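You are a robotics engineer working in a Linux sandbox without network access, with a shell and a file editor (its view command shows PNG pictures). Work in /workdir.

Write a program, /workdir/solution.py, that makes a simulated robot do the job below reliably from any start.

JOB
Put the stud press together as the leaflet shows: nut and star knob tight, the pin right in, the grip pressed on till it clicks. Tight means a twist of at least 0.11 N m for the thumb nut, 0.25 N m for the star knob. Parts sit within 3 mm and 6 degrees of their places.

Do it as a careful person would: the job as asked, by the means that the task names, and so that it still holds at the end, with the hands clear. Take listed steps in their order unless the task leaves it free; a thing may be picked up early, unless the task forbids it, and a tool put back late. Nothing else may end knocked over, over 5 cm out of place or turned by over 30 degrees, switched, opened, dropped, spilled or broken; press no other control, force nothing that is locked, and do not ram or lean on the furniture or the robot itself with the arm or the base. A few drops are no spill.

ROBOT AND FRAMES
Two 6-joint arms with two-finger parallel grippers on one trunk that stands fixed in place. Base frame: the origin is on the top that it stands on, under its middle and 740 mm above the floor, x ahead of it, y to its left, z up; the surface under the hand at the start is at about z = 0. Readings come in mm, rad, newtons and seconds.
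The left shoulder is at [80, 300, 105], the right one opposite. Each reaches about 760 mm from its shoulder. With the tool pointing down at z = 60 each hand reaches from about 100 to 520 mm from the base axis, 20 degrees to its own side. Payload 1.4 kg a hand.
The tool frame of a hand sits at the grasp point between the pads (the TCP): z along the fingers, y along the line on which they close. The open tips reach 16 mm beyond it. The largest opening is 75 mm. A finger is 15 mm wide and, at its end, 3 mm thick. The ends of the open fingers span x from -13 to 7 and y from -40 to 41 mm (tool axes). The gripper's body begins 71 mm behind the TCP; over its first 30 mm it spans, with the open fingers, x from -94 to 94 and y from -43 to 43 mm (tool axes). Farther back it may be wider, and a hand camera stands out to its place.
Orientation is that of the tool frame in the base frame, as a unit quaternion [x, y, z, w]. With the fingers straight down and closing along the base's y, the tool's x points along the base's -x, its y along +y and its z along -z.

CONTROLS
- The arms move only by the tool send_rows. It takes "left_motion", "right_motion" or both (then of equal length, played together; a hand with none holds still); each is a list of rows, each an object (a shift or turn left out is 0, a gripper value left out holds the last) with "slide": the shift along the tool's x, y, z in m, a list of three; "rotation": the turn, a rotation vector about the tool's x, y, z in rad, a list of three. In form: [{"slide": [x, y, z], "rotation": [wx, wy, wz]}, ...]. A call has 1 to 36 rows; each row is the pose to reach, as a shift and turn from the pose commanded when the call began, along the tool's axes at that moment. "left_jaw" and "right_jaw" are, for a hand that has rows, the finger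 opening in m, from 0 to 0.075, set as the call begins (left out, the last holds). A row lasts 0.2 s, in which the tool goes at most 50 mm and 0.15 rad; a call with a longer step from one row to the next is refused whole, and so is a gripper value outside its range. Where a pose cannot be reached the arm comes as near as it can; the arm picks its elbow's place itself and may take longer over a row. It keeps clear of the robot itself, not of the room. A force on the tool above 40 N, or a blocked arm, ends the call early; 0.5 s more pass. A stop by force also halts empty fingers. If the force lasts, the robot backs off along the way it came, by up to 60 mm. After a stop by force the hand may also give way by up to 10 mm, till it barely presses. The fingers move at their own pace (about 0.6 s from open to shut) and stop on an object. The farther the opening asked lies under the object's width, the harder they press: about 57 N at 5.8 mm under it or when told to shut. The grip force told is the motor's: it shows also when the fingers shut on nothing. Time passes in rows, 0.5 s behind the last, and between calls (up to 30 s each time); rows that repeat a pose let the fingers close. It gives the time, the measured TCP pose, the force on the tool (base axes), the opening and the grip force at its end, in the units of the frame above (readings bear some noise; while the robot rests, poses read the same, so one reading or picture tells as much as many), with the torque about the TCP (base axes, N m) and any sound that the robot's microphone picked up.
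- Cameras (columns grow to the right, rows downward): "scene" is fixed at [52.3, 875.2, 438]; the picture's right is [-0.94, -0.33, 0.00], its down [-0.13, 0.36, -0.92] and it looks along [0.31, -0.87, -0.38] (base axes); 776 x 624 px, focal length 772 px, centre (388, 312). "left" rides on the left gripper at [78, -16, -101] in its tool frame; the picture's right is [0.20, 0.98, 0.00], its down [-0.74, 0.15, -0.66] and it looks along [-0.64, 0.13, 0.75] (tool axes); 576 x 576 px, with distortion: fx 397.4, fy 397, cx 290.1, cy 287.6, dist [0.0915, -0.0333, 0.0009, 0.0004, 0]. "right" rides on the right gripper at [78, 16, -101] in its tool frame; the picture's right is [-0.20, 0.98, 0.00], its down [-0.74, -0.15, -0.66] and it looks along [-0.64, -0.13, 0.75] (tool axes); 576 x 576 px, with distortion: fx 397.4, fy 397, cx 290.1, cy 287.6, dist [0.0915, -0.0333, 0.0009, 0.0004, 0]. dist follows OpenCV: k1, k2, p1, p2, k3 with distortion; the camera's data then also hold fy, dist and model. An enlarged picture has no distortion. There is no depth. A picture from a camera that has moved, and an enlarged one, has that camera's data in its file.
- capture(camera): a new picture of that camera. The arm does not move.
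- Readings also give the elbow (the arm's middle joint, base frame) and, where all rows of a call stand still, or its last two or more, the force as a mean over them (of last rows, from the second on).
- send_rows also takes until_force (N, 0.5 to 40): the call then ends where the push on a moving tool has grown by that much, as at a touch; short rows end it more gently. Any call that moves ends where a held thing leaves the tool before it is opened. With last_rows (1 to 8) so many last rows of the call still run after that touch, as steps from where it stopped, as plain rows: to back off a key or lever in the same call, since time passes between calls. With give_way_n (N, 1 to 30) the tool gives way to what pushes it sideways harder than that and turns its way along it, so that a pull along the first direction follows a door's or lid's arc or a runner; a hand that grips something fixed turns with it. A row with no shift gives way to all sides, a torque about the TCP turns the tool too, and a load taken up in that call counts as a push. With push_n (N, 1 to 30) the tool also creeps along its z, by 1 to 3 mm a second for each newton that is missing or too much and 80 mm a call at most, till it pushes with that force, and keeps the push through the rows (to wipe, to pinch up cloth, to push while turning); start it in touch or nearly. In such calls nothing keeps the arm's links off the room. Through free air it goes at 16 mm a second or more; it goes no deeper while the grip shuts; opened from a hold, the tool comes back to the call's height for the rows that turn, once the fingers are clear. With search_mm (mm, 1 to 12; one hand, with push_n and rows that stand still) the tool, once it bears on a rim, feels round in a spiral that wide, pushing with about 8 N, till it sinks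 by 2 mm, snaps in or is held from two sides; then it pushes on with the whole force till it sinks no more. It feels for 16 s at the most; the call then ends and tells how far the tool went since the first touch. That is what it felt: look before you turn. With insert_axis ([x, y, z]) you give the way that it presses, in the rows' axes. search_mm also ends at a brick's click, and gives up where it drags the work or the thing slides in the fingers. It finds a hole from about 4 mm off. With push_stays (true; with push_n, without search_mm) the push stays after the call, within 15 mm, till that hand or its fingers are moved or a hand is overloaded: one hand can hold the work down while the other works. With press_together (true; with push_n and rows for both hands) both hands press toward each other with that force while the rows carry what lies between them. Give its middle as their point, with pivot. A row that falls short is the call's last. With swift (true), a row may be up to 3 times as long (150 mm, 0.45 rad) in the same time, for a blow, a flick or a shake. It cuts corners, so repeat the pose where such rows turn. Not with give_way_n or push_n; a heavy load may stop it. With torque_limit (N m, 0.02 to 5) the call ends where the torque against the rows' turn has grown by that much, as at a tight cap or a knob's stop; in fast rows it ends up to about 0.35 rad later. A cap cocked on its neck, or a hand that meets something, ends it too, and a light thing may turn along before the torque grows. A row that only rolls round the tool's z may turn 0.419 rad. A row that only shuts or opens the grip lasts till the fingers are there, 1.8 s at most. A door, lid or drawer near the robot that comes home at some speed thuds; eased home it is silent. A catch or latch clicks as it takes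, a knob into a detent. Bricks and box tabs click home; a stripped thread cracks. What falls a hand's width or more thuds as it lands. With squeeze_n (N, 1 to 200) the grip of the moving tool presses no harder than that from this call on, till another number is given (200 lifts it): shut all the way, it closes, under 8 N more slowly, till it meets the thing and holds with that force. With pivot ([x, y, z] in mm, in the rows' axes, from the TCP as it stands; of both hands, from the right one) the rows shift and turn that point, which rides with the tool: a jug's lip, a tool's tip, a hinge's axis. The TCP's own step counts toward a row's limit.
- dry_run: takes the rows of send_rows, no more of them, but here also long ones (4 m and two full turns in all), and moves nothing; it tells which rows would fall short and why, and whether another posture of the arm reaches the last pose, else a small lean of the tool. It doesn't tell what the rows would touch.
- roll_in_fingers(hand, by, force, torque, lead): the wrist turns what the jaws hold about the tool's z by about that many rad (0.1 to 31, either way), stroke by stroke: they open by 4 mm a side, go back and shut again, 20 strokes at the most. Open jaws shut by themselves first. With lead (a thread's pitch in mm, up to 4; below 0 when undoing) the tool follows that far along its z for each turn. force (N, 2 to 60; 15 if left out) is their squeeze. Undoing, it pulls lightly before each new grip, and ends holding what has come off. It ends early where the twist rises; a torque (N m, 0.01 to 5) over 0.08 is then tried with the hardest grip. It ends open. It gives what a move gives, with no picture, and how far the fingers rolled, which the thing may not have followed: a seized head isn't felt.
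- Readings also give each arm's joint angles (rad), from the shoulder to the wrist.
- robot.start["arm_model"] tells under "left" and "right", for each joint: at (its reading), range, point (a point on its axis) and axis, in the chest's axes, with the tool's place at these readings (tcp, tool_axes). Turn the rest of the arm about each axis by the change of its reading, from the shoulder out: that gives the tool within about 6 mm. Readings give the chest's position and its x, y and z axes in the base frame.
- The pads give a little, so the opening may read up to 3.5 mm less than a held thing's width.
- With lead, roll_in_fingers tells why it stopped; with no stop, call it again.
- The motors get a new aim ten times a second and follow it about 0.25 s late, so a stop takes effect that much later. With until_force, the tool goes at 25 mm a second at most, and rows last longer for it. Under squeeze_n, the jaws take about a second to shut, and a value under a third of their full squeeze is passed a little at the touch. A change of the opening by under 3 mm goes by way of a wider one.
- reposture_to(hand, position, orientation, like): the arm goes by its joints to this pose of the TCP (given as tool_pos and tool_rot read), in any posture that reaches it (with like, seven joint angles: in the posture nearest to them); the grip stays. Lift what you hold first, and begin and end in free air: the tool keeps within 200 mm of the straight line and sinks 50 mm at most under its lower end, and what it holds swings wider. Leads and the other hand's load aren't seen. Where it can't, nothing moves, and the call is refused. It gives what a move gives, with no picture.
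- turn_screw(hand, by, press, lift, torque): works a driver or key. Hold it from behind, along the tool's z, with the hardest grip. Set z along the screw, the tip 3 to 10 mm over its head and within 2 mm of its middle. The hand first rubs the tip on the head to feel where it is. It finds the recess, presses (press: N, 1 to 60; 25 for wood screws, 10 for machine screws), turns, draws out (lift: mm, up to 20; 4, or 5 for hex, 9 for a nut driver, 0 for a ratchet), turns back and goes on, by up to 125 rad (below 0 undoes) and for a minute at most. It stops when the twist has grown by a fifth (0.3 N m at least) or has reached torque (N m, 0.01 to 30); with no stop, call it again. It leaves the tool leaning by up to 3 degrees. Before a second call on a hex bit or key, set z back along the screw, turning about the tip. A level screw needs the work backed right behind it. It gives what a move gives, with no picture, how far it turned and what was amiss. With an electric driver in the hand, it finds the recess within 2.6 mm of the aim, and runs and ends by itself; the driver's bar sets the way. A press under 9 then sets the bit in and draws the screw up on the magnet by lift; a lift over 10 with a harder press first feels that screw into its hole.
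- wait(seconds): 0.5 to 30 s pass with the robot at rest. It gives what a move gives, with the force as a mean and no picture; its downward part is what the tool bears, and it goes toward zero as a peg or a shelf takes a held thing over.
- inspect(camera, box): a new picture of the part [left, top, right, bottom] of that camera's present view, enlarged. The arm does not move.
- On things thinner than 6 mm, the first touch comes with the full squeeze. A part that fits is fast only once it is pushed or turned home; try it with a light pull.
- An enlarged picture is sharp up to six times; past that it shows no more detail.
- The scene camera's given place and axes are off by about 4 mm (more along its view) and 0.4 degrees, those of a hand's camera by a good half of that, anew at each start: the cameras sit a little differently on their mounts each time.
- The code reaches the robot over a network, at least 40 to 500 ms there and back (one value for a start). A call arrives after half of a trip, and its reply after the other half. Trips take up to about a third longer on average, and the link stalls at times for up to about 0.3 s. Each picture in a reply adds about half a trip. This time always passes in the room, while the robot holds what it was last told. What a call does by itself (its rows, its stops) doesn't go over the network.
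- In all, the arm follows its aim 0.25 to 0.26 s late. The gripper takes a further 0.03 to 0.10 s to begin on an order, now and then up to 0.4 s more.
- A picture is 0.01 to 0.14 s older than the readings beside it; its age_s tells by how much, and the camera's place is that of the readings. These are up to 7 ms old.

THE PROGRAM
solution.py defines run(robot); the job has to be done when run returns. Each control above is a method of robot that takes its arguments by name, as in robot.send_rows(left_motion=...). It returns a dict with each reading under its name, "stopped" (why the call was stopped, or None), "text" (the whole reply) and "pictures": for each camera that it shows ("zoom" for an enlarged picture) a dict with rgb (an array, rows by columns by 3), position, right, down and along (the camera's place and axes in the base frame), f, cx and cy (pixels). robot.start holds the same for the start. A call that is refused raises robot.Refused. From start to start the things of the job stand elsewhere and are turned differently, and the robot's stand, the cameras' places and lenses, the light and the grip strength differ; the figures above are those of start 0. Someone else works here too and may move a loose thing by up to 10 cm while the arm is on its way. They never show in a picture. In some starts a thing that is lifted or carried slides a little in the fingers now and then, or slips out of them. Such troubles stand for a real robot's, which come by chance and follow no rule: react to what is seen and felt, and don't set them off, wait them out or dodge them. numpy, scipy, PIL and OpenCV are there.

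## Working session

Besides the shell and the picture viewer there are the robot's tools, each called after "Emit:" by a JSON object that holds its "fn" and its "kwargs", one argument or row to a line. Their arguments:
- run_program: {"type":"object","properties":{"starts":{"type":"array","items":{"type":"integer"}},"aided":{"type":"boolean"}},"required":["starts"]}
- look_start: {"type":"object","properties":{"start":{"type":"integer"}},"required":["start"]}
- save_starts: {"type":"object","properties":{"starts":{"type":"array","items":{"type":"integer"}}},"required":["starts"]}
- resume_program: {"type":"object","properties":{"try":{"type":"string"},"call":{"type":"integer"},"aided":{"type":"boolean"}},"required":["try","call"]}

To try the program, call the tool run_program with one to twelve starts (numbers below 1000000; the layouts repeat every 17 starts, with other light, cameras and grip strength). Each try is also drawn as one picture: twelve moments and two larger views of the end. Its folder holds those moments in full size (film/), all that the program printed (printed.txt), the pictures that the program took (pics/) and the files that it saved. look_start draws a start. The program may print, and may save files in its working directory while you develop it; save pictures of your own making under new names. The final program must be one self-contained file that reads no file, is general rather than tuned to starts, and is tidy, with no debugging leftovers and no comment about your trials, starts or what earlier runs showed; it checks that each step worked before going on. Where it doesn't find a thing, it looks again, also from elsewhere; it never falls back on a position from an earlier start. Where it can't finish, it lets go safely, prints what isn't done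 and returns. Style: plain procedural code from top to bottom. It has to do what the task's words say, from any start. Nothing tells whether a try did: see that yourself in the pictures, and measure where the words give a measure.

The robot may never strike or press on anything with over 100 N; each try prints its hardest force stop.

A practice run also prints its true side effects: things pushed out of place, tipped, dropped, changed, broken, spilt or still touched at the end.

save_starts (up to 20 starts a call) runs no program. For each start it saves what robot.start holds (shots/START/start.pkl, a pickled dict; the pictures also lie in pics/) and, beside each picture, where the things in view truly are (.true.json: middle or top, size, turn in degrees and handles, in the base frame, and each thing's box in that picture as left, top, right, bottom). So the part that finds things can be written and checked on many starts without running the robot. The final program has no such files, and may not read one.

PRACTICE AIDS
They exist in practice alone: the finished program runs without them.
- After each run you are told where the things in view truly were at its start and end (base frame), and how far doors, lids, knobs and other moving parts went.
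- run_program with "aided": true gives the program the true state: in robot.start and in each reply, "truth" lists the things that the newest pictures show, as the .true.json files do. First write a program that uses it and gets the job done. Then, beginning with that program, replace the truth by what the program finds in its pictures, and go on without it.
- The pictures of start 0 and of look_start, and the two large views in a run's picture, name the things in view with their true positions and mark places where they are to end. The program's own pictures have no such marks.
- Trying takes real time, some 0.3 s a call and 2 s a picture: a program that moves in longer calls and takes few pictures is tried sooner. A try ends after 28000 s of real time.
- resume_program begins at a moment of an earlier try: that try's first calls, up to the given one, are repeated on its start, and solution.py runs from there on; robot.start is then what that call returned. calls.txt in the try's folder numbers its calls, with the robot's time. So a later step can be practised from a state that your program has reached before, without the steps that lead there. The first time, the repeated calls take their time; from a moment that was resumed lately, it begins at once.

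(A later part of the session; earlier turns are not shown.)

View /workdir/w/m.png

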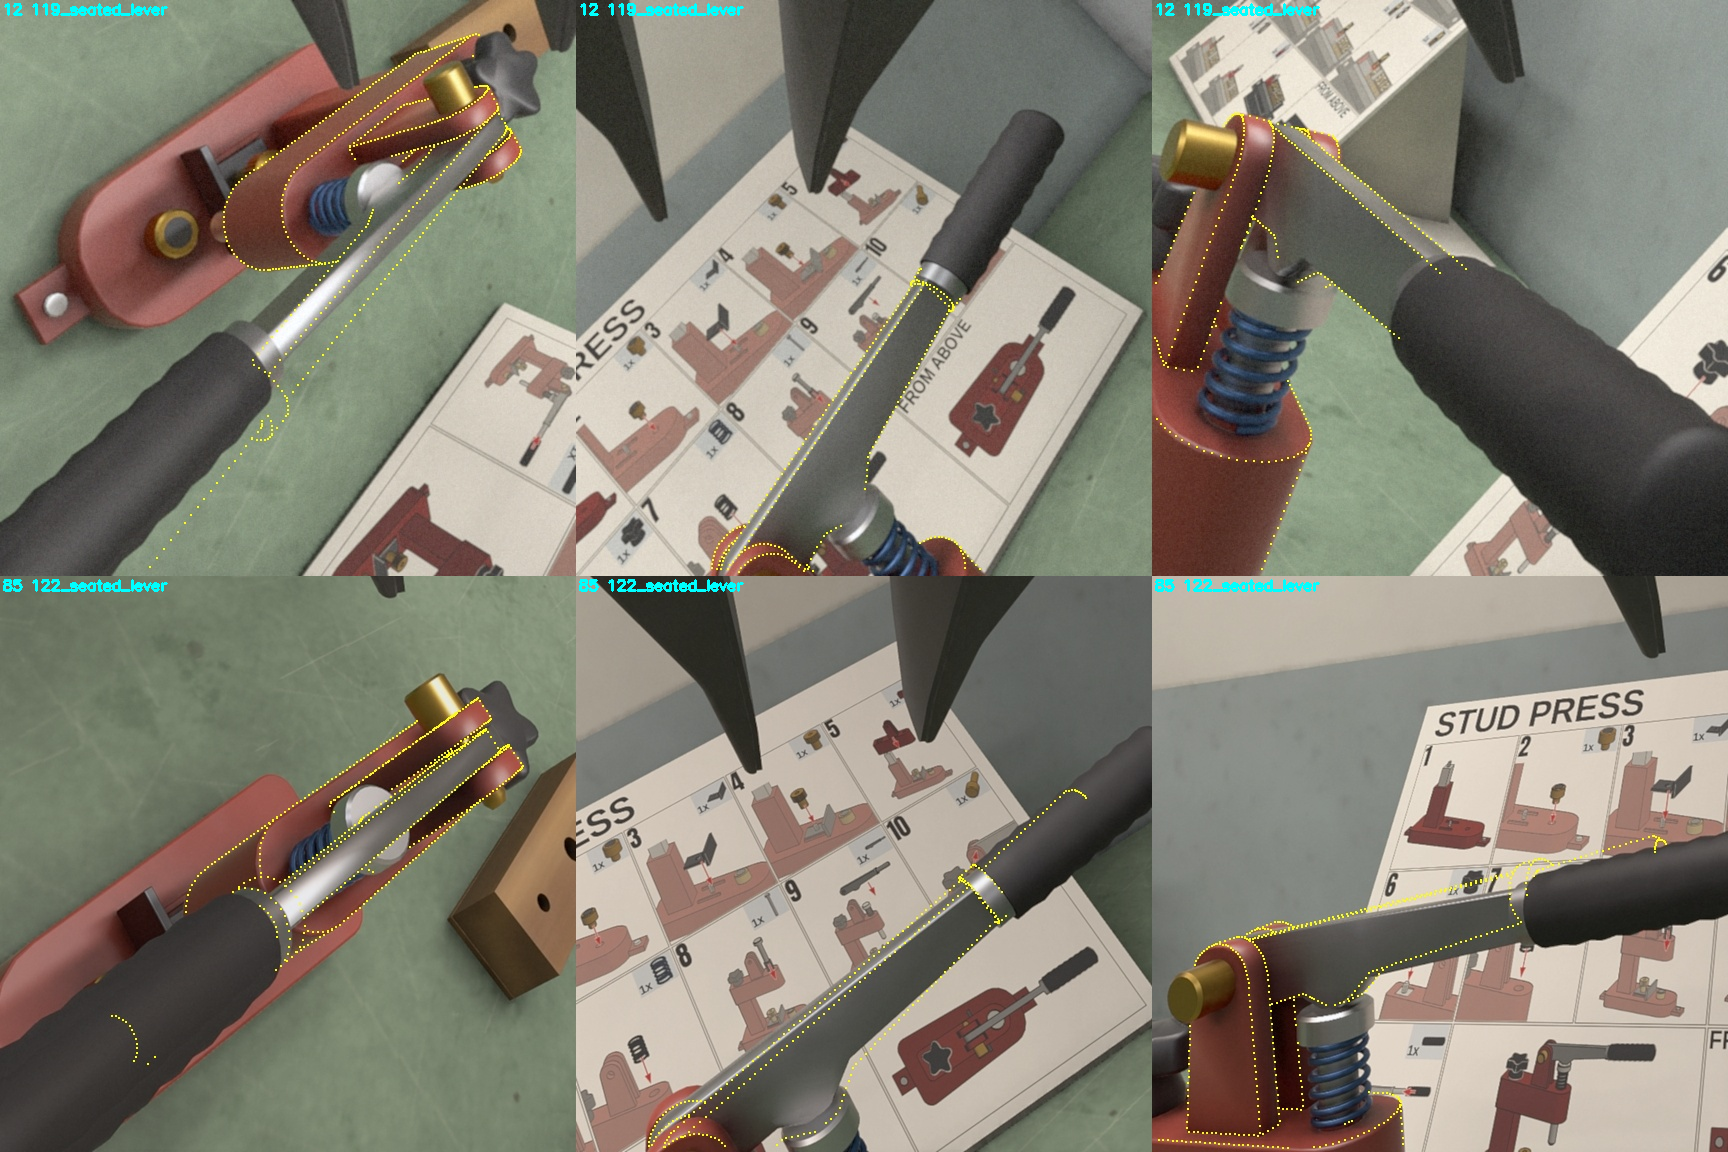

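```bash
cd /workdir && sed -n 22,84p src/06_parts.py; grep -n "^def \|\"\"\"" src/05_shapes.py | cut -c1-190; grep -n "def lathe" -A14 src/05_shapes.py;  grep -n "def loose" -A8 src/07_fitting.py
```

```text
            "thumb": new_shape([piece * [1, -1, 1] for piece in finger], slack=slack),
            "palm": new_shape(body, spacing=4.0, slack=slack),
            "camera": new_shape(camera, spacing=4.0, slack=lambda centres: np.full(len(centres), 7.0))}


def star_lobes():
    lobe = np.r_[[(0, 0), (10.35, -7.52)], arc((15.4, 0), 4.5, -68, 68, 8), [(10.35, 7.52)]]
    return [apply(turn(Z, 72 * DEG * k), prism(lobe, 13.2, 24.5)) for k in range(5)]


def coil():
    """The spring's wire: points along its middle line, and its radius."""
    heights = np.interp(np.linspace(0, 6, 217), [0, 1, 5, 6], [1.1, 3.3, 22.7, 24.9])
    points = np.c_[arc((0, 0), 8.2, 0, 6 * 360, 216), heights]
    return Record(edges=edge_points(points[:-1], points[1:], points, points, 2.0), radius=1.07)


def press_shapes():
    bed = np.r_[arc((-28, 28), 12, 87, 180, 8), arc((-28, -28), 12, 180, 273, 8),
                arc((94, -3.1), 30.2, -87, 0, 9), arc((94, 3.1), 30.2, 0, 87, 9)]
    beam = np.r_[arc((-15.6, 12), 6, 90, 180, 5), arc((-15.6, -12), 6, 180, 270, 5), arc((BORE_X, 0), 18, -90, 90, 16)]
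    cheek = np.r_[[(PIVOT_X - 15.7, 39.2), (PIVOT_X + 15.7, 39.2)], arc((PIVOT_X, PIVOT_Z), 12.6, 0, 180, 16)]
    bar = np.r_[arc((0, 0), 10.8, 90, 270, 16), [(112.3, -6.8), (112.3, 7.0)]]
    square = 10.8 * np.array([(1, 1), (1, -1), (-1, -1), (-1, 1)])
    sleeve, bore = lathe([(10.7, 0), (10.7, 75), (8.5, 79), (5, 80)]), rim(arc((0, 0), 6.2), 0, -1)
    base = [prism(bed, 0, 23.3), box((-15.8, 15.8), (-15.5, 15.5), (24.8, 103.8)),
            box((-9.8, 9.8), (-9.8, 9.8), (103.8, 143.2)), lathe([(3.9, 143.2), (3.9, 153.8), (2.9, 154.8)]),
            lathe([(2.9, 24.2), (2.9, 36.2), (2.1, 37)], (STUD_X, 0)),
            box((-60, -40), (-11.8, 11.8), (0, 6.2)), box((122, 143.8), (-11.8, 11.8), (0, 6.2)),
            box((28, 56.5), (13.7, 16.7), (24.2, 26.5)), box((28, 56.5), (-16.7, -13.7), (24.2, 26.5))]
    return {
        "base": new_shape(base, [rim(arc((BORE_X, 0), 5.5), 23.8, 1)], 2.5),
        "base with its die": new_shape([*base, lathe([(10, 24.2), (10, 35.1), (8.8, 36.2)], (BORE_X, 0))],
                                       [rim(arc((BORE_X, 0), 6.5), 36.2, 1)], 2.5),
        "die": new_shape([lathe([(4.3, 0), (5, 0.8), (5, 10)]), lathe([(10, 10), (10, 20.9), (8.8, 22)])],
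                         [rim(arc((0, 0), 6.5), 22, 1)]),
        "guide": new_shape([box((-17.8, 18.2), (-12.9, 12.9), (0, 3.8)), box((18.2, 21.9), (-25.9, 25.9), (0, 20))],
                           [rim(arc((0, 0), 3.7), 3.8, 1), rim(arc((0, 0), 3.7), 0, -1)]),
        "nut": new_shape([lathe([(5.9, 0), (5.9, 14)]), lathe([(10.2, 14), (10.2, 24)])],
                         [rim(arc((0, 0), 3), 24, 1), rim(arc((0, 0), 3), 0, -1)]),
        "head": new_shape(
            [prism(beam, 0.4, 39.2), prism(cheek, 4.8, 12.3, 1), prism(cheek, -12.3, -4.8, 1)],
            [rim(outline, level, facing) for level, facing in ((0.3, -1), (39.7, 1))
             for outline in (arc((BORE_X, 0), 6.6), square)]
            + [rim(arc((PIVOT_X, PIVOT_Z), 4.4), 12.3 * side, side, 1) for side in (1, -1)], 2.0),
        "knob": new_shape([lathe([(12.9, 0), (12.9, 8)]), lathe([(9, 8), (9, 13.2)])] + star_lobes()),
        "spring": new_shape([lathe([(9.2, 0.4), (9.2, 25.6)])],
                            [rim(arc((0, 0), 7.3), 25.6, 1), rim(arc((0, 0), 7.3), 0.4, -1)], wire=coil()),
        "ram": new_shape([lathe([(5, 0), (5.95, 1), (5.95, 100)]), lathe([(11.4, 100), (11.4, 107), (10.5, 108)])]),
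        "lever": new_shape(
            [prism(bar, -3.8, 3.8, 1), prism([(21.5, -9), (32, -15.6), (39.8, -15.6), (51.6, -8.7)], -3.8, 3.8, 1),
             lathe([(8.9, 112.3), (8.9, COLLAR)], axis=0), lathe([(5.95, COLLAR), (5.95, 158), (4.5, 160)], axis=0)],
            [rim(arc((0, 0), 4.4), 3.8 * side, side, 1) for side in (1, -1)], 2.0),
        "pin": new_shape([lathe([(2.1, 0), (3.95, 3.2), (3.95, 30)]), lathe([(7.5, 30), (7.5, 42), (6.5, 43)])]),
        "grip": new_shape([sleeve], [bore]),
        "grip with its bore stressed": new_shape([sleeve], 6 * [bore]),
        "block": new_shape([box((-68, 68), (-25, 25), (0, 35.8))], spacing=3.0),
        "rest": new_shape([box((-24, 24), (-8.5, 3), (0, 4))]
                          + [box((24 * side, 40 * side), ys, zs) for side in (1, -1)
                             for ys, zs in (((-45, 46), (0, 11.7)), ((15.5, 18.5), (11.7, 16.5)), ((44, 47), (11.7, 16.5)))],
                          spacing=2.5),
    }

3:def arc(centre, radius, first=0.0, last=360.0, count=36):
8:def prism(outline, low, high, axis=2):
9:    """Corners of an outline drawn out along an axis."""
13:def box(xs, ys, zs):
17:def lathe(profile, centre=(0, 0), axis=2):
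18:    """Corners of a turned solid, from (radius, level) pairs."""
22:def rim(outline, level, facing, axis=2):
23:    """A closed line on a face, such as a hole's rim, with the way that the face looks."""
27:def new_solid(corners):
34:def distance_to(solids, points, reach=np.inf):
35:    """About how far points lie outside the solids (below zero: inside); beyond the reach it is not worked out."""
45:def skin(solids, spacing):
46:    """Points spread evenly over the solids' outer faces."""
55:def covering_balls(solids, slack):
56:    """Rows of centre and radius of balls that cover the solids and stand out by no more than slack(centres)."""
70:def edge_points(a, b, one, two, spacing):
71:    """Rows of: a point on an edge, the edge's direction, its two faces' normals, the length that it stands for."""
80:def new_shape(pieces, rims=(), spacing=1.5, slack=lambda centres: np.full(len(centres), 3.0), wire=None):
81:    """A shape with the points on its edges that a picture may show, points in, on and round it, and covering balls."""
111:def hidden(solids, eye, points):
112:    """Which points lie behind one of the solids, seen from the eye."""
17:def lathe(profile, centre=(0, 0), axis=2):
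18-    """Corners of a turned solid, from (radius, level) pairs."""
19-    return np.concatenate([np.insert(arc(centre, radius)[:-1], axis, level, axis=1) for radius, level in profile])
20-
21-
22-def rim(outline, level, facing, axis=2):
23-    """A closed line on a face, such as a hole's rim, with the way that the face looks."""
24-    return np.insert(np.asarray(outline, float), axis, level, axis=1), facing * np.eye(3)[axis]
25-
26-
27-def new_solid(corners):
28-    hull = ConvexHull(corners)
29-    middle = (corners.min(axis=0) + corners.max(axis=0)) / 2
30-    return Record(hull=hull, corners=corners[hull.vertices], planes=np.unique(hull.equations.round(4), axis=0),
31-                  middle=middle, radius=norm(corners - middle).max())
122:def loose(shift, twist, lift=None, tilt=None):
123-    """A spread: mm in the level, degrees about the vertical, mm up and degrees of tilt."""
124-    lift, tilt = shift if lift is None else lift, twist if tilt is None else tilt
125-    return np.diag([shift, shift, lift, tilt * DEG, tilt * DEG, twist * DEG])
126-
127-
128-def slid(thing, place):
129-    """The poses to try for a thing: a long one's long edges fit however far it is slid along them."""
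130-    size = np.ptp(thing.shape.bounds, axis=0)
```

```bash
cd /workdir && ls src && wc -l src/* && grep -n "def " src/14_job* src/13* | head -80
```

```text
01_geometry.py
02_arm.py
03_motion.py
04_pictures.py
05_shapes.py
06_parts.py
07_fitting.py
08_travel.py
09_finding.py
10_looking.py
11_planning.py
12_handling.py
13_assembling.py
14_job.py
    88 src/01_geometry.py
   141 src/02_arm.py
   129 src/03_motion.py
   199 src/04_pictures.py
   124 src/05_shapes.py
   157 src/06_parts.py
   154 src/07_fitting.py
   168 src/08_travel.py
   252 src/09_finding.py
   204 src/10_looking.py
   206 src/11_planning.py
   211 src/12_handling.py
   489 src/13_assembling.py
    87 src/14_job.py
  2609 total
src/14_job.py:6:def new_cell(robot):
src/14_job.py:17:def unfold(cell):
src/14_job.py:24:def get_bearings(cell, base):
src/14_job.py:39:def clear_up(cell, empty_hands):
src/14_job.py:55:def attempt(cell, action, *arguments, tries=1):
src/14_job.py:67:def run(robot):
src/13_assembling.py:7:def anchor(cell, view, host):
src/13_assembling.py:30:def agree_with(cell, views, host):
src/13_assembling.py:40:def seat_views(cell, thing, arms, middle, reach=42.0):
src/13_assembling.py:47:def post_watcher(cell, arm, thing):
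src/13_assembling.py:66:def tool_at(cell, arm, out):
src/13_assembling.py:74:def line_up(cell, arm, lookers, out, within, free):
src/13_assembling.py:92:def feel_round(cell, arm, goal, way, push):
src/13_assembling.py:99:def feed_in(cell, arm, lookers, mouth):
src/13_assembling.py:125:def bring_to_press(cell, arm, tool):
src/13_assembling.py:139:def insert(cell, arm, lookers):
src/13_assembling.py:153:def fetch_and_insert(cell, thing):
src/13_assembling.py:162:def inspect_seat(cell, thing, lookers):
src/13_assembling.py:174:def sits(cell, thing, within=None):
src/13_assembling.py:185:def stroke_gap(thing):
src/13_assembling.py:189:def stroke_ends(cell, arm, thing):
src/13_assembling.py:199:def screw_on(cell, arm, lookers):
src/13_assembling.py:208:    def sweep(start, end, waits, **options):
src/13_assembling.py:238:def push_home(cell, thing, push):
src/13_assembling.py:258:def press_in(cell, thing, within):
src/13_assembling.py:282:def take_in_place(cell, thing):
src/13_assembling.py:300:def in_place(cell, thing, within=None):
src/13_assembling.py:308:def confirm(cell, thing, lookers):
src/13_assembling.py:315:def leave_in_place(cell, arm, thing, lookers):
src/13_assembling.py:320:def fit_part(cell, thing):
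src/13_assembling.py:328:def fit_ram(cell, ram):
src/13_assembling.py:342:def fit_threaded(cell, thing):
src/13_assembling.py:354:def remeasure(cell, thing):
src/13_assembling.py:367:def fit_knob(cell, knob):
src/13_assembling.py:372:def fit_spring(cell, spring):
src/13_assembling.py:377:def reserve_room(cell):
src/13_assembling.py:391:def lay_out_pin(cell):
src/13_assembling.py:407:def fit_lever(cell, lever):
src/13_assembling.py:424:def fit_pin(cell, pin):
src/13_assembling.py:441:def lead_by_grip(cell, arm, tool, width, angles):
src/13_assembling.py:455:def set_straight(cell):
src/13_assembling.py:472:def fit_grip(cell, grip):
```

```bash
cd /workdir && grep -n "def remeasure\|def set_straight\|def anchor\|def press_shapes\|base with its die" src/* w/mock.py && cat w/off.py && cat w/ed.py
```

```text
src/06_parts.py:39:def press_shapes():
src/06_parts.py:54:        "base with its die": new_shape([*base, lathe([(10, 24.2), (10, 35.1), (8.8, 36.2)], (BORE_X, 0))],
src/13_assembling.py:7:def anchor(cell, view, host):
src/13_assembling.py:15:        shape = cell.shapes["base with its die"]
src/13_assembling.py:354:def remeasure(cell, thing):
src/13_assembling.py:455:def set_straight(cell):
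w/mock.py:47:        cell=pickle.load(open(f'{r}/snap_{n}.pkl','rb'))[1]; cell.shapes['base with its die']=SH['base with its die']
from s1 import *
import os
def shapes():
    f='/workdir/w/SH.pkl'
    if os.path.getmtime(f)<max(os.path.getmtime(x) for x in glob.glob('/workdir/src/0[56]*')): pickle.dump({**hand_shapes(),**press_shapes()},open(f,'wb'))
    return pickle.load(open(f,'rb'))
SH=shapes()
def pic(run,n):
    name,before,place,vs=pickle.load(open(glob.glob(f'/workdir/runs/{run}*/{n:03d}.pkl')[0],'rb'))
    for v in vs: v.rgb=cv2.imdecode(v.rgb,1); v.screens=[(SH[a],b) for a,b in v.screens]
    return name,before,place,[(v,v.screens) for v in vs]
import glob
def sub(n,a,b):
    f=glob.glob(f'/workdir/src/{n:02d}_*.py')[0]
    s=open(f).read(); assert s.count(a)==1,(f,a,s.count(a)); open(f,'w').write(s.replace(a,b))
def func(n,name,text):
    """replace a top-level function (or append it)"""
    import re
    f=glob.glob(f'/workdir/src/{n:02d}_*.py')[0]; s=open(f).read()
    m=re.search(r'^def '+name+r'\(.*?(?=\n\n\n\S|\Z)',s,re.S|re.M); text=text.strip('\n')
    if m is None: s=s.rstrip('\n')+'\n\n\n'+text
    elif text: s=s[:m.start()]+text+s[m.end():]
    else: s=s[:m.start()].rstrip('\n')+s[m.end():]
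    open(f,'w').write(s.rstrip('\n')+'\n')
```

```bash
cd /workdir && cat src/13_assembling.py src/14_job.py
```

```text
# ---------------------------------------------------------------- fitting parts

GENTLE = 27.0
LEVER_PLAY = 3.5 * DEG


def anchor(cell, view, host):
    """Corrects a view's pose so that a fixed piece of the press lies in the picture where it is known to be.

    The fitted die counts as part of the base, and the fitted head stands in for it where it hides it.
    """
    axes, shape, die, head = view.pose[:3, :3], host.shape, cell.things["die"], cell.things["head"]
    sights = sights_of(cell, host, [view])
    if host.name == "base" and die.fitted:
        shape = cell.shapes["base with its die"]
        sights = [(view, [screen for screen in screens if screen[0] is not die.shape]) for _, screens in sights]
    spread = block_diag(axes * [1.5, 1.5, 0.3], 0.01 * DEG * axes)
    starts = [host.pose, *shifted(host.pose, arc((0, 0), 3.5, 0, 315, 8) @ axes.T[:2])]
    found = max((fit_shape(shape, start, sights, spread, (3.0, 1.5, 0.7), host.pose) for start in starts),
                key=lambda place: edge_match(shape, place, sights)[0] - 0.008 * norm((place - host.pose)[:3, 3]))
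    match, length = edge_match(shape, found, sights)
    log('   anchor', view.camera, match, length, (found - host.pose)[:3, 3])  #DEV
    if match > 0.25 and length > 40:
        view.pose = host.pose @ inverse(found) @ view.pose
    elif host.name == "base" and head.fitted:
        anchor(cell, view, head)
    return view


def agree_with(cell, views, host):
    """Makes views agree with a part's host. The lever has play in its fork, so it is measured anew first."""
    if host.name == "lever":
        match, place = refit(host, sights_of(cell, host, views), loose(1.5, 1.5, 1.5, 0.2))
        log('   lever', match, difference(place, host.pose) / [1, 1, 1, DEG, DEG, DEG])  #DEV
        if match > 0.25:
            host.pose = place
    return [anchor(cell, view, host) for view in views]


def seat_views(cell, thing, arms, middle, reach=42.0):
    """Enlarged pictures round a point of the press from these hands, made to agree with the part's host."""
    host = cell.things[STEPS[thing.name].host]
    reach *= 2 if host.name == "lever" else 1
    return agree_with(cell, [look(cell, arm, middle + reach * np.r_[np.eye(3), -np.eye(3)]) for arm in arms], host)


def post_watcher(cell, arm, thing):
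    """Brings the other hand's camera to watch from the side as a held part is fitted. Gives the arms that can look."""
    step, watcher, (seat, way) = STEPS[thing.name], cell.arms[OTHER[arm.name]], seat_of(cell, thing)
    if watcher.stays:
        return [arm, watcher]
    mouth = seat[:3, 3] + way * (0 if thing.name == "lever" else step.depth)
    own = unit(np.cross(way, np.cross(camera_pose(arm, arm.joints)[:3, 3] - mouth, way)))
    points = mouth + np.outer(np.linspace(8, HOVER + 14, 40), way) + RANDOM.uniform(-7, 7, (40, 3))
    angles = np.linspace(*stroke_ends(cell, arm, thing), 6) if step.twist else np.zeros(1)
    tools = seat @ turn(Z, angles) @ inverse(arm.grasp)
    arm.booked = list(joints_for(arm, np.r_[tools, tools[:1] @ pose(-BACK * Z)]))
    try:
        posted = go_and_see(cell, watcher, points, screens_for(cell, [thing]),
                            lambda ways: 2 * (ways @ own) ** 2 + 2 * abs(ways @ way - 0.3))
    finally:
        arm.booked = []
    return [arm, watcher] if posted else [arm]


def tool_at(cell, arm, out):
    """The tool's pose with the held part so far out from its place. The ram goes by way of where the spring stands."""
    seat, way = seat_of(cell, arm.holds)
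    if arm.holds.name == "ram":
        seat = shifted(seat, (cell.things["spring"].pose - seat)[:3, 3] * [1, 1, 0] * np.interp(out, [82, 94], [0, 0.7]))
    return shifted(seat, way * out) @ inverse(arm.grasp)


def line_up(cell, arm, lookers, out, within, free):
    """Runs the held part up to so far out from its place till the cameras see it come there, but for the free direction.

    Gives what it still misses by.
    """
    for attempt in range(7):
        goal = tool_at(cell, arm, out)
        trace(cell, arm, joints_for(arm, goal) + arm.run_up)
        measure_grasp(cell, arm, seat_views(cell, arm.holds, lookers, arm.holds.pose[:3, 3]))
        miss = difference(tool_at(cell, arm, out) @ arm.grasp, arm.holds.pose)
        log('   line', miss / [1, 1, 1, DEG, DEG, DEG])  #DEV
        correct(arm, goal, 0.6 if attempt else 1.0)
        across = norm(np.cross(miss[:3], free))
        if attempt and across < max(within, 0.2 * attempt) and norm(miss[:3]) < 2 and norm(miss[3:]) < 1.5 * DEG:
            break
    return across


def feel_round(cell, arm, goal, way, push):
    """Leads the soft arm round in a widening spiral, so that a part that bears on a rim slips into the hole."""
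    across = unit(np.cross(way, RANDOM.normal(size=3)))
    shifts = rot(np.outer(np.arange(30) * 0.7, way)) @ across * np.r_[np.linspace(1.5, 5 + push, 27), 3, 1.5, 0][:, None]
    trace(cell, arm, joints_for(arm, shifted(goal, shifts)), -push * way)


def feed_in(cell, arm, lookers, mouth):
    """Tries the held part in a mouth so far out from its place and, if it enters, feeds it on, pushing where it sticks.

    Gives how far it is still out.
    """
    thing, step, way = arm.holds, STEPS[arm.holds.name], seat_of(cell, arm.holds)[1]
    trace(cell, arm, joints_for(arm, tool_at(cell, arm, max(mouth - 4.5, -1.0))) + arm.run_up)
    pushes = [push for push in (0, 0, 1.5, 3, 6, 9, 13, 18, 24, 30) if push <= step.push]
    before, stuck, cell.clicked = mouth, 0, False
    while True:
        if thing.name == "lever":
            measure_grasp(cell, arm, seat_views(cell, thing, lookers, thing.pose[:3, 3]))
        out = off_seat(cell, thing)[0]
        log('   feed', pushes[stuck], out, difference(thing.pose, seat_of(cell, thing)[0]) / [1, 1, 1, DEG, DEG, DEG], arm.force)  #DEV
        stuck = max(stuck - 2, 0) if out < before - 2.3 else stuck + 1
        home = cell.clicked if thing.name == "grip" else out < (step.caught if step.twist else step.short + 0.8)
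        entered = out < mouth - (10 if thing.name == "grip" else 2.3)
        if home or stuck >= (len(pushes) if entered else 1 if mouth in (0, 100) else 3):
            return out
        goal, before = tool_at(cell, arm, max(out - (4 if stuck else 8), step.short - 2)), min(out, before)
        if stuck and pushes[stuck] < 5 and out > step.caught:
            feel_round(cell, arm, goal, way, pushes[stuck])
        else:
            slide(cell, arm, goal, 2.5, push=-pushes[stuck] * way)


def bring_to_press(cell, arm, tool):
    """Carries the held part to just off its place, which has this tool pose. Gives the arms whose cameras see it."""
    thing, step = arm.holds, STEPS[arm.holds.name]
    thing.spin = inverse(cell.things[step.host].pose @ step.seat) @ tool @ arm.grasp
    hover = tool_at(cell, arm, step.depth + HOVER)
    park(cell, cell.arms[OTHER[arm.name]])
    travel(cell, arm, joints_for(arm, hover))
    settle(cell, arm, hover, 2.0)
    lookers = post_watcher(cell, arm, thing)
    measure_grasp(cell, arm, [look(cell, each, outline_of(thing)) for each in lookers])
    snapshot(cell, 'hover ' + thing.name)  #DEV
    return lookers


def insert(cell, arm, lookers):
    """Puts the held part into its place. Where it meets a second rim on the way, it is lined up anew."""
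    thing, step = arm.holds, STEPS[arm.holds.name]
    mouth, way = step.depth, seat_of(cell, thing)[1]
    for _ in range(6):
        arm.run_up = run_up(arm, tool_at(cell, arm, mouth), way)
        line_up(cell, arm, lookers, mouth + 3.5, 0.8, way)
        out = feed_in(cell, arm, lookers, mouth)
        if out < step.caught:
            return
        mouth = out + 0.5 if 12 < out < mouth - 6 else mouth
    raise Trouble(f"the {thing.name} would not go in")


def fetch_and_insert(cell, thing):
    """Gives the arm that now holds the part in its place, and the arms whose cameras see it."""
    arm, tool = fetch(cell, thing)
    snapshot(cell, 'held ' + thing.name)  #DEV
    lookers = bring_to_press(cell, arm, tool)
    insert(cell, arm, lookers)
    return arm, lookers


def inspect_seat(cell, thing, lookers):
    """Measures a part that was let go on the press. Tells whether it is there."""
    middle, reach = outline_of(thing).mean(axis=0), max(42.0, thing.shape.radius)
    sights = sights_of(cell, thing, seat_views(cell, thing, lookers, middle, reach))
    thing.pose = max(spun(thing, thing.pose), key=lambda guess: edge_match(
        thing.shape, fit_shape(thing.shape, guess, sights, loose(1, 8, 1, 0.5)), sights))
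    match, thing.pose = refit(thing, sights, loose(2, 3 if len(thing.turns) == 1 else 12, 2, 1))
    log('  seated', thing.name, 'match', match, np.array(off_seat(cell, thing)) / [1, 1, DEG], difference(thing.pose, seat_of(cell, thing)[0]) / [1, 1, 1, DEG, DEG, DEG])  #DEV
    show(cell, 'seated', sights, thing, thing.pose)  #DEV
    return match > 0.3


def sits(cell, thing, within=None):
    """Whether a part is right in its place or, given a distance, about in line with it and no farther out than that.

    Only the spring has no stud or bore to centre it.
    """
    out, beside, askew = off_seat(cell, thing)
    within, play = (within, 1.8) if within else (min(STEPS[thing.name].caught + 0.3, 2.4), 1.0)
    leeway = 4.3 if thing.name != "spring" else 3.3 if thing.fitted else 2.4
    return -2.5 * play < out < within and beside < leeway and askew < 5.5 * DEG * play


def stroke_gap(thing):
    return 2 * norm(thing.shape.corners[:, :2]).max() + LEAVE - 1


def stroke_ends(cell, arm, thing):
    """The angles between which the hand has room to turn a part on its thread."""
    angles, space = np.arange(-120, 121, 4) * DEG, surroundings(cell, arm, [thing.name], alone=True)
    joints = joints_for(arm, seat_of(cell, thing)[0] @ turn(Z, angles) @ inverse(arm.grasp))
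    ease = np.minimum(50 * joint_room(joints) - 2, clearance(cell, space, arm, joints, stroke_gap(thing)))
    stretches = ndimage.label(ease >= min(ease[24:31].min(), 1.0))[0]
    low, high = angles[stretches == stretches[30]][[0, -1]]
    return low, min(high, low + 144 * DEG)


def screw_on(cell, arm, lookers):
    """Turns the held part down its thread stroke by stroke, till the wrist has twice felt it tight.

    The fingers squeeze only so hard that they slip before the thread comes to harm. They end open, turned as they came.
    """
    thing, step, (seat, way) = arm.holds, STEPS[arm.holds.name], seat_of(cell, arm.holds)
    (low, high), grasp = stroke_ends(cell, arm, thing), shifted(arm.grasp, -Y * arm.grasp[1, 3])
    log('  strokes', low / DEG, high / DEG)  #DEV

    def sweep(start, end, waits, **options):
        angles = np.r_[[start] * waits, np.linspace(start, end, int(abs(end - start) / 0.13) + 2)]
        return trace(cell, arm, joints_for(arm, shifted(seat, way * max(out, 0)) @ turn(Z, angles) @ inverse(grasp)), **options)

    arm.holds, out, squeeze, twists = None, off_seat(cell, thing)[0], GENTLE, []
    advance, turned, tight = step.pitch * (high - low) / (2 * np.pi), 0.0, 0
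    for stroke in range(int((step.depth + 6) / advance)):
        push = step.push if out > step.caught - 2.5 else 0.0
        stopped = sweep(high if stroke else 0.0, low, 0, push=-way * push, torque_limit=1.2 * step.twist)
        twists.append((arm.torque + np.cross((arm.tool - seat)[:3, 3], arm.force) / 1000) @ way)
        tight += stopped or twists[-1] - np.clip(np.median(twists), -0.03, 0.08) > step.twist
        out, turned = out - advance, turned + high - low
        log('   turn', stroke, out, 'twist', twists[-1], arm.force, arm.gap, arm.squeeze, (unchain(inverse(arm.foot) @ arm.aim) - arm.motors) / DEG)  #DEV
        sweep(low, high, 3, jaw=stroke_gap(thing))
        if tight == 2 or turned > (6 if out < 3 else 12):
            thing.pose = shifted(thing.pose, way * (max(out, 0) - off_seat(cell, thing)[0]))
            if not (inspect_seat(cell, thing, lookers) and sits(cell, thing, step.depth)):
                raise Trouble(f"the {thing.name} is not on its thread")
            if tight == 2 and sits(cell, thing):
                sweep(high, 0.0, 0)
                return
            if off_seat(cell, thing)[0] > out + 0.6 * step.pitch and sits(cell, thing):
                squeeze *= 1.3
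            out, turned, tight = off_seat(cell, thing)[0], 0.0, tight * sits(cell, thing)
        jaws(cell, arm, 0, min(squeeze, 200))
        if not -8 < arm.gap - arm.width < 5:
            raise Trouble(f"the {thing.name} is not on its thread")
    raise Trouble(f"the {thing.name} would not come tight")


def push_home(cell, thing, push):
    """Presses on a part's end with the shut fingertips."""
    way, out = seat_of(cell, thing)[1], off_seat(cell, thing)[0]
    tools = fingertip_poses(apply(seat_of(cell, thing)[0], Z * thing.shape.corners[:, 2].max()), -way, 4000)
    costs = [handling_costs(cell, arm, surroundings(cell, arm, [thing.name], alone=True), tools, 0.0, (out + HOVER) * way)
             + 3 * angle_between(tools[:, :3, 2], -way) for arm in cell.arms.values()]
    if not np.isfinite(np.min(costs)):
        raise Trouble(f"the {thing.name} cannot be reached")
    side, k = divmod(np.argmin(costs), len(tools))
    arm, tool = cell.arms[HANDS[side]], tools[k]
    park(cell, cell.arms[OTHER[arm.name]])
    travel(cell, arm, joints_for(arm, shifted(tool, (out + HOVER) * way)), 1.0)
    settle(cell, arm, shifted(tool, (out + 7) * way), 1.0)
    slide(cell, arm, shifted(tool, (out - 2) * way), 2.0)
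    for share in (0.5, 1.0):
        slide(cell, arm, tool, 2.0, push=-way * share * push)
        log('   push', difference(arm.tool, tool)[:3], arm.force)  #DEV
    slide(cell, arm, shifted(tool, (out + HOVER) * way))


def press_in(cell, thing, within):
    """Presses a part that is on its way in till it is seen to be right in and, if it is the grip, has clicked."""
    host = cell.things[STEPS[thing.name].host]
    shown = [thing, host] if host.name == "lever" else [thing]
    for attempt in range(5):
        middle = outline_of(thing).mean(axis=0)
        outline = np.r_[middle + 50 * np.eye(3), middle - 50 * np.eye(3), outline_of(shown[-1])]
        views = look_round(cell, shown, outline, 2, across=[1.5 * seat_of(cell, thing)[1]])
        riding = inverse(host.pose) @ thing.pose
        sights = sights_of(cell, thing, agree_with(cell, views, host))
        thing.pose = host.pose @ riding
        match, thing.pose = refit(thing, sights, loose(2, 1, 1))
        log('  pressed', match, np.array(off_seat(cell, thing)) / [1, 1, DEG], cell.clicked)  #DEV
        show(cell, 'seated', sights, thing, thing.pose)  #DEV
        if match < 0.3 or not on_press(cell, thing):
            thing.fitted = thing.checked = False
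            raise Trouble(f"the {thing.name} is not where it was put")
        if off_seat(cell, thing)[0] < within and (cell.clicked or thing.name != "grip"):
            return
        push_home(cell, thing, STEPS[thing.name].push * min(attempt + 1, 3) / 3)
        thing.pose = seat_of(cell, thing)[0]
    raise Trouble(f"the {thing.name} would not go right in")


def take_in_place(cell, thing):
    """Takes hold of a part that is already on its thread. Gives the arm."""
    out, way = off_seat(cell, thing)[0], seat_of(cell, thing)[1]
    arm, costs, tools = min(((arm, *seat_options(cell, arm, thing, thing.grasps)) for arm in cell.arms.values()),
                            key=lambda option: option[1].min())
    grasp, spin = np.unravel_index(costs.argmin(), costs.shape)
    arm.grasp, arm.width = thing.grasps.poses[grasp], thing.grasps.widths[grasp]
    thing.spin = thing.spin @ inverse(seat_of(cell, thing)[0]) @ tools[grasp, spin] @ arm.grasp
    tool = shifted(tools[grasp, spin], way * max(out, 0))
    park(cell, cell.arms[OTHER[arm.name]])
    travel(cell, arm, joints_for(arm, tool @ pose(-BACK * Z)), stroke_gap(thing))
    settle(cell, arm, tool @ pose(-BACK * Z), 1.5)
    settle(cell, arm, tool, 1.0, 3)
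    jaws(cell, arm, 0, GENTLE)
    arm.holds, thing.pose = thing, arm.tool @ arm.grasp
    return arm


def in_place(cell, thing, within=None):
    """Whether a part that no hand holds is already on the press, as after it has slipped into its place."""
    if holder_of(cell, thing):
        return False
    locate(cell, thing)
    return sits(cell, thing, within)


def confirm(cell, thing, lookers):
    """Makes sure that a part sits in its place."""
    if not (inspect_seat(cell, thing, lookers) and sits(cell, thing)):
        thing.fitted = thing.checked = False
        raise Trouble(f"the {thing.name} does not sit right")


def leave_in_place(cell, arm, thing, lookers):
    back_off(cell, arm, max(arm.gap, arm.width + LEAVE))
    confirm(cell, thing, lookers)


def fit_part(cell, thing):
    """Fetches a part, puts it in its place and makes sure that it sits there."""
    if not in_place(cell, thing):
        arm, lookers = fetch_and_insert(cell, thing)
        leave_in_place(cell, arm, thing, lookers)
    thing.fitted = True


def fit_ram(cell, ram):
    """Puts the ram through spring and bore, and lets go of it only if the spring is still there to bear it."""
    spring = cell.things["spring"]
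    if not in_place(cell, ram):
        arm, tool = fetch(cell, ram)
        snapshot(cell, 'held ram')  #DEV
        lookers = bring_to_press(cell, arm, tool)
        confirm(cell, spring, lookers)
        insert(cell, arm, lookers)
        confirm(cell, spring, lookers)
        leave_in_place(cell, arm, ram, lookers)
    ram.fitted = True


def fit_threaded(cell, thing):
    """Fetches the nut or the knob, sets it on its stud and screws it tight."""
    if in_place(cell, thing, STEPS[thing.name].depth + 2):
        arm = take_in_place(cell, thing)
        lookers = post_watcher(cell, arm, thing)
    else:
        arm, lookers = fetch_and_insert(cell, thing)
    screw_on(cell, arm, lookers)
    leave_in_place(cell, arm, thing, lookers)
    thing.fitted = True


def remeasure(cell, thing):
    """Head and lever have some play. Measures one of them from several sides, first from the press's middle plane."""
    thing.pose, spread = seat_of(cell, thing)[0], loose(1, 2, 0.2, 0.1) if thing.name == "head" else loose(0.5, 3)
    views = look_round(cell, [thing], outline_of(thing), 3,
                       lambda ways: 4 * abs(ways @ thing.pose[:3, 1]) + abs(ways[:, 2] - 0.8))
    views = [anchor(cell, view, cell.things[STEPS[thing.name].host]) for view in views]
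    match, place = refit(thing, sights_of(cell, thing, views), spread)
    log('  again', thing.name, match, difference(place, seat_of(cell, thing)[0]) / [1, 1, 1, DEG, DEG, DEG])  #DEV
    show(cell, 'seated', sights_of(cell, thing, views), thing, place)  #DEV
    if match > 0.3:
        thing.pose = place


def fit_knob(cell, knob):
    remeasure(cell, cell.things["head"])
    fit_threaded(cell, knob)


def fit_spring(cell, spring):
    remeasure(cell, cell.things["head"])
    fit_part(cell, spring)


def reserve_room(cell):
    """Chooses a posture for the hand with the pin that leaves the hand with the lever a good one too."""
    (left, right), lever, pin = cell.arms.values(), cell.things["lever"], cell.things["pin"]
    left.reserved, options = [], [(np.inf, [])]
    costs, tools = seat_options(cell, right, lever, lever.grasps)
    for k in np.argsort(costs[:, 0])[:40:5]:
        right.reserved = [joints_for(right, tools[k, 0])]
        pin_costs, pin_tools = seat_options(cell, left, pin, pin.grasps)
        ends = shifted(pin_tools.reshape(-1, 4, 4)[pin_costs.argmin()], np.outer([0, 45], seat_of(cell, pin)[1]))
        options.append((costs[k, 0] + pin_costs.min(), joints_for(left, ends)))
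    log('  reserve', [round(float(option[0]), 1) for option in options])  #DEV
    left.reserved, right.reserved = min(options, key=lambda option: option[0])[1], []


def lay_out_pin(cell):
    """Sees to it that the left hand can get the pin without the right one's help."""
    (left, right), pin = cell.arms.values(), cell.things["pin"]
    if not (left.holds or holder_of(cell, pin)):
        locate(cell, pin)
        picking = lying_options(cell, left, pin, pin.grasps, pin.pose[None], lift_for(cell, pin))[0]
        if np.min(picking.T + seat_options(cell, left, pin, pin.grasps)[0]) < (12 if right.holds else 7):
            return
        if right.holds:
            set_aside(cell, right)
            pin.checked = False
    if not left.holds:
        right.reserved = []
        fetch(cell, pin)


def fit_lever(cell, lever):
    """The lever would tip out of its fork, so the right hand goes on holding it there; the left has the pin ready."""
    (left, right), pin = cell.arms.values(), cell.things["pin"]
    lay_out_pin(cell)
    if not holder_of(cell, lever):
        if left.holds:
            set_aside(cell, left)
        reserve_room(cell)
    right.reserved = [joints_for(right, fetch(cell, lever)[1])]
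    snapshot(cell, 'got lever')  #DEV
    fetch(cell, pin)
    lookers = fetch_and_insert(cell, lever)[1]
    if line_up(cell, right, lookers, 0.0, 0.6, seat_of(cell, pin)[1]) > 1.8:
        raise Trouble("the lever's hole is not in line with the fork's")
    right.stays = lever.fitted = True


def fit_pin(cell, pin):
    """Puts the pin through fork and lever, lets go of both, and presses the pin right in."""
    left, right = cell.arms.values()
    if not in_place(cell, pin, 12.0 if right.stays else 22.0):
        if not right.stays:
            cell.things["lever"].fitted = False
            raise Trouble("the lever is without its pin")
        fetch_and_insert(cell, pin)
        back_off(cell, left, left.width + LEAVE)
    if right.stays:
        back_off(cell, right, right.width + SPARE)
    left.reserved = right.reserved = []
    snapshot(cell, 'pin in')  #DEV
    press_in(cell, pin, 1.2)
    pin.fitted = True


def lead_by_grip(cell, arm, tool, width, angles):
    """Takes hold of the fitted grip and leads the lever to these angles from the press's middle plane, one by one."""
    base, lever, grip = [cell.things[name] for name in ("base", "lever", "grip")]
    park(cell, cell.arms[OTHER[arm.name]])
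    travel(cell, arm, joints_for(arm, tool @ pose(-BACK * Z)), width + SPARE)
    on_lever = inverse(lever.pose) @ take_hold(cell, arm, grip, inverse(tool) @ grip.pose, width) @ inverse(arm.grasp)
    for angle in angles:
        askew, _, _, aside = (inverse(base.pose) @ lever.pose)[1]
        lever.pose = nudged(lever.pose, np.r_[-aside * base.pose[:3, 1], 0, 0, angle - askew])
        settle(cell, arm, lever.pose @ on_lever, 0.6, 3)
        log('   led', arm.force)  #DEV
    back_off(cell, arm, width + SPARE)


def set_straight(cell):
    """Head and lever have some play from side to side. If one stands askew, leads it back by the grip and says so."""
    base, head, lever, grip = [cell.things[name] for name in ("base", "head", "lever", "grip")]
    remeasure(cell, head)
    remeasure(cell, lever)
    grip.pose = seat_of(cell, grip)[0]
    askew, aside = base.pose[:3, 1] @ head.pose[:3, 0], apply(inverse(base.pose) @ grip.pose, 40 * Z)[1]
    angles = [-np.sign(askew) * LEVER_PLAY, 0.0] if abs(askew) > 1.2 * DEG else [0.0] if abs(aside) > 1.4 else []
    arm, costs, tools = min(((arm, *lying_options(cell, arm, grip, grip.grasps, grip.pose[None], 3 * Z))
                             for arm in cell.arms.values()), key=lambda option: option[1].min())
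    log('  straight', askew / DEG, aside, angles, arm.name, costs.min())  #DEV
    if not angles or np.isinf(costs.min()):
        return False
    lead_by_grip(cell, arm, tools[0, costs.argmin()], grip.grasps.widths[costs.argmin()], angles)
    return True


def fit_grip(cell, grip):
    """Slides the grip onto the lever and presses it on till it clicks.

    Then sees to it that the pin has not worked its way out and that all stands straight.
    """
    remeasure(cell, cell.things["lever"])
    if not in_place(cell, grip, 25.0):
        arm = fetch_and_insert(cell, grip)[0]
        back_off(cell, arm, arm.width + LEAVE)
        if cell.clicked:
            grip.pose = seat_of(cell, grip)[0]
    snapshot(cell, 'grip on')  #DEV
    for last in (False, False, True):
        press_in(cell, grip, 2.5)
        press_in(cell, cell.things["pin"], 1.2)
        if last or not set_straight(cell):
            break
    grip.fitted = True
# ---------------------------------------------------------------- the job

PATIENCE = 7


def new_cell(robot):
    """All that is known of the robot and the bench."""
    start, shapes = robot.start, {**hand_shapes(), **press_shapes()}
    cell = Record(robot=robot, arms={hand: new_arm(start, hand) for hand in HANDS}, shapes=shapes, bench={},
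                  lenses={hand: new_view(start["pictures"][hand], hand) for hand in HANDS},
                  things={name: new_thing(shapes, name) for name in THINGS}, clutter=np.zeros((1, 3)),
                  walls=np.array([(0, -1, 0, -500.0)]), clicked=False)
    take_readings(cell, start)
    return cell


def unfold(cell):
    """Lifts the hands from where they start."""
    for arm in cell.arms.values():
        swing(cell, arm, np.array([0, -0.2, 1.26, 1.6, 0, 0]), jaw=4)
        swing(cell, arm, PARK)


def get_bearings(cell, base):
    """Calibrates the arms, finds the things and measures the press's base."""
    views = survey(cell)
    if not calibrate(cell, views):
        raise Trouble("the pictures of the bench do not agree")
    for view in views:
        arm = cell.arms[view.camera]
        view.screens = hand_pieces(cell, arm, true_chain(arm, view.joints)[0], view.gap)[:3]
    take_readings(cell, cell.robot.wait(seconds=0.5))
    keep(cell, 'survey', views)  #DEV
    search(cell, views, base)
    locate(cell, base)
    base.fitted = True


def clear_up(cell, empty_hands):
    """Gets the arms back into free air after trouble and, if need be, puts down what they hold."""
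    take_readings(cell, cell.robot.wait(seconds=0.5))
    pin = cell.things["pin"]
    for arm in cell.arms.values():
        if empty_hands and arm.stays:
            if pin.pose is not None and not holder_of(cell, pin) and sits(cell, pin, 20):
                back_off(cell, arm, arm.width + SPARE)
            else:
                arm.stays = arm.holds.fitted = False
        retreat(cell, arm)
    for arm in cell.arms.values():
        if empty_hands and arm.holds:
            set_aside(cell, arm)


def attempt(cell, action, *arguments, tries=1):
    """Tells whether an action went through in so many tries. No failure may keep the hands from letting go safely."""
    for _ in range(tries):
        try:
            action(cell, *arguments)
            return True
        except Exception as trouble:
            print(f"{type(trouble).__name__}: {trouble}")
            log('TROUBLE', trouble, '' if isinstance(trouble, Trouble) else __import__('traceback').format_exc())  #DEV
    return False


def run(robot):
    cell = resumed(robot)  #DEV
    if not cell:  #DEV
        cell = new_cell(Counted(robot))  #DEV
        attempt(cell, unfold, tries=2)  #DEV
    #FINAL cell = new_cell(robot)
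    #FINAL attempt(cell, unfold, tries=2)
    actions = {"base": get_bearings, "nut": fit_threaded, "knob": fit_knob, "spring": fit_spring, "ram": fit_ram,
               "lever": fit_lever, "pin": fit_pin, "grip": fit_grip}
    order = [cell.things[name] for name in ("base", *STEPS)]
    while (thing := next((thing for thing in order if not thing.fitted), None)) and thing.failures < PATIENCE:
        if thing.name not in PLAN: break  #DEV
        snapshot(cell, 'before ' + thing.name)  #DEV
        if not attempt(cell, actions.get(thing.name, fit_part), thing):
            thing.failures += 1
            attempt(cell, clear_up, thing.failures % 2 == 0, tries=3)
    attempt(cell, clear_up, True, tries=3)
    for arm in cell.arms.values():
        attempt(cell, park, arm, tries=3)
    missing = [STEPS[name].title for name in STEPS if not cell.things[name].fitted]
    print("Not done: " + ", ".join(missing) + "." if missing else "The press is put together.")
```

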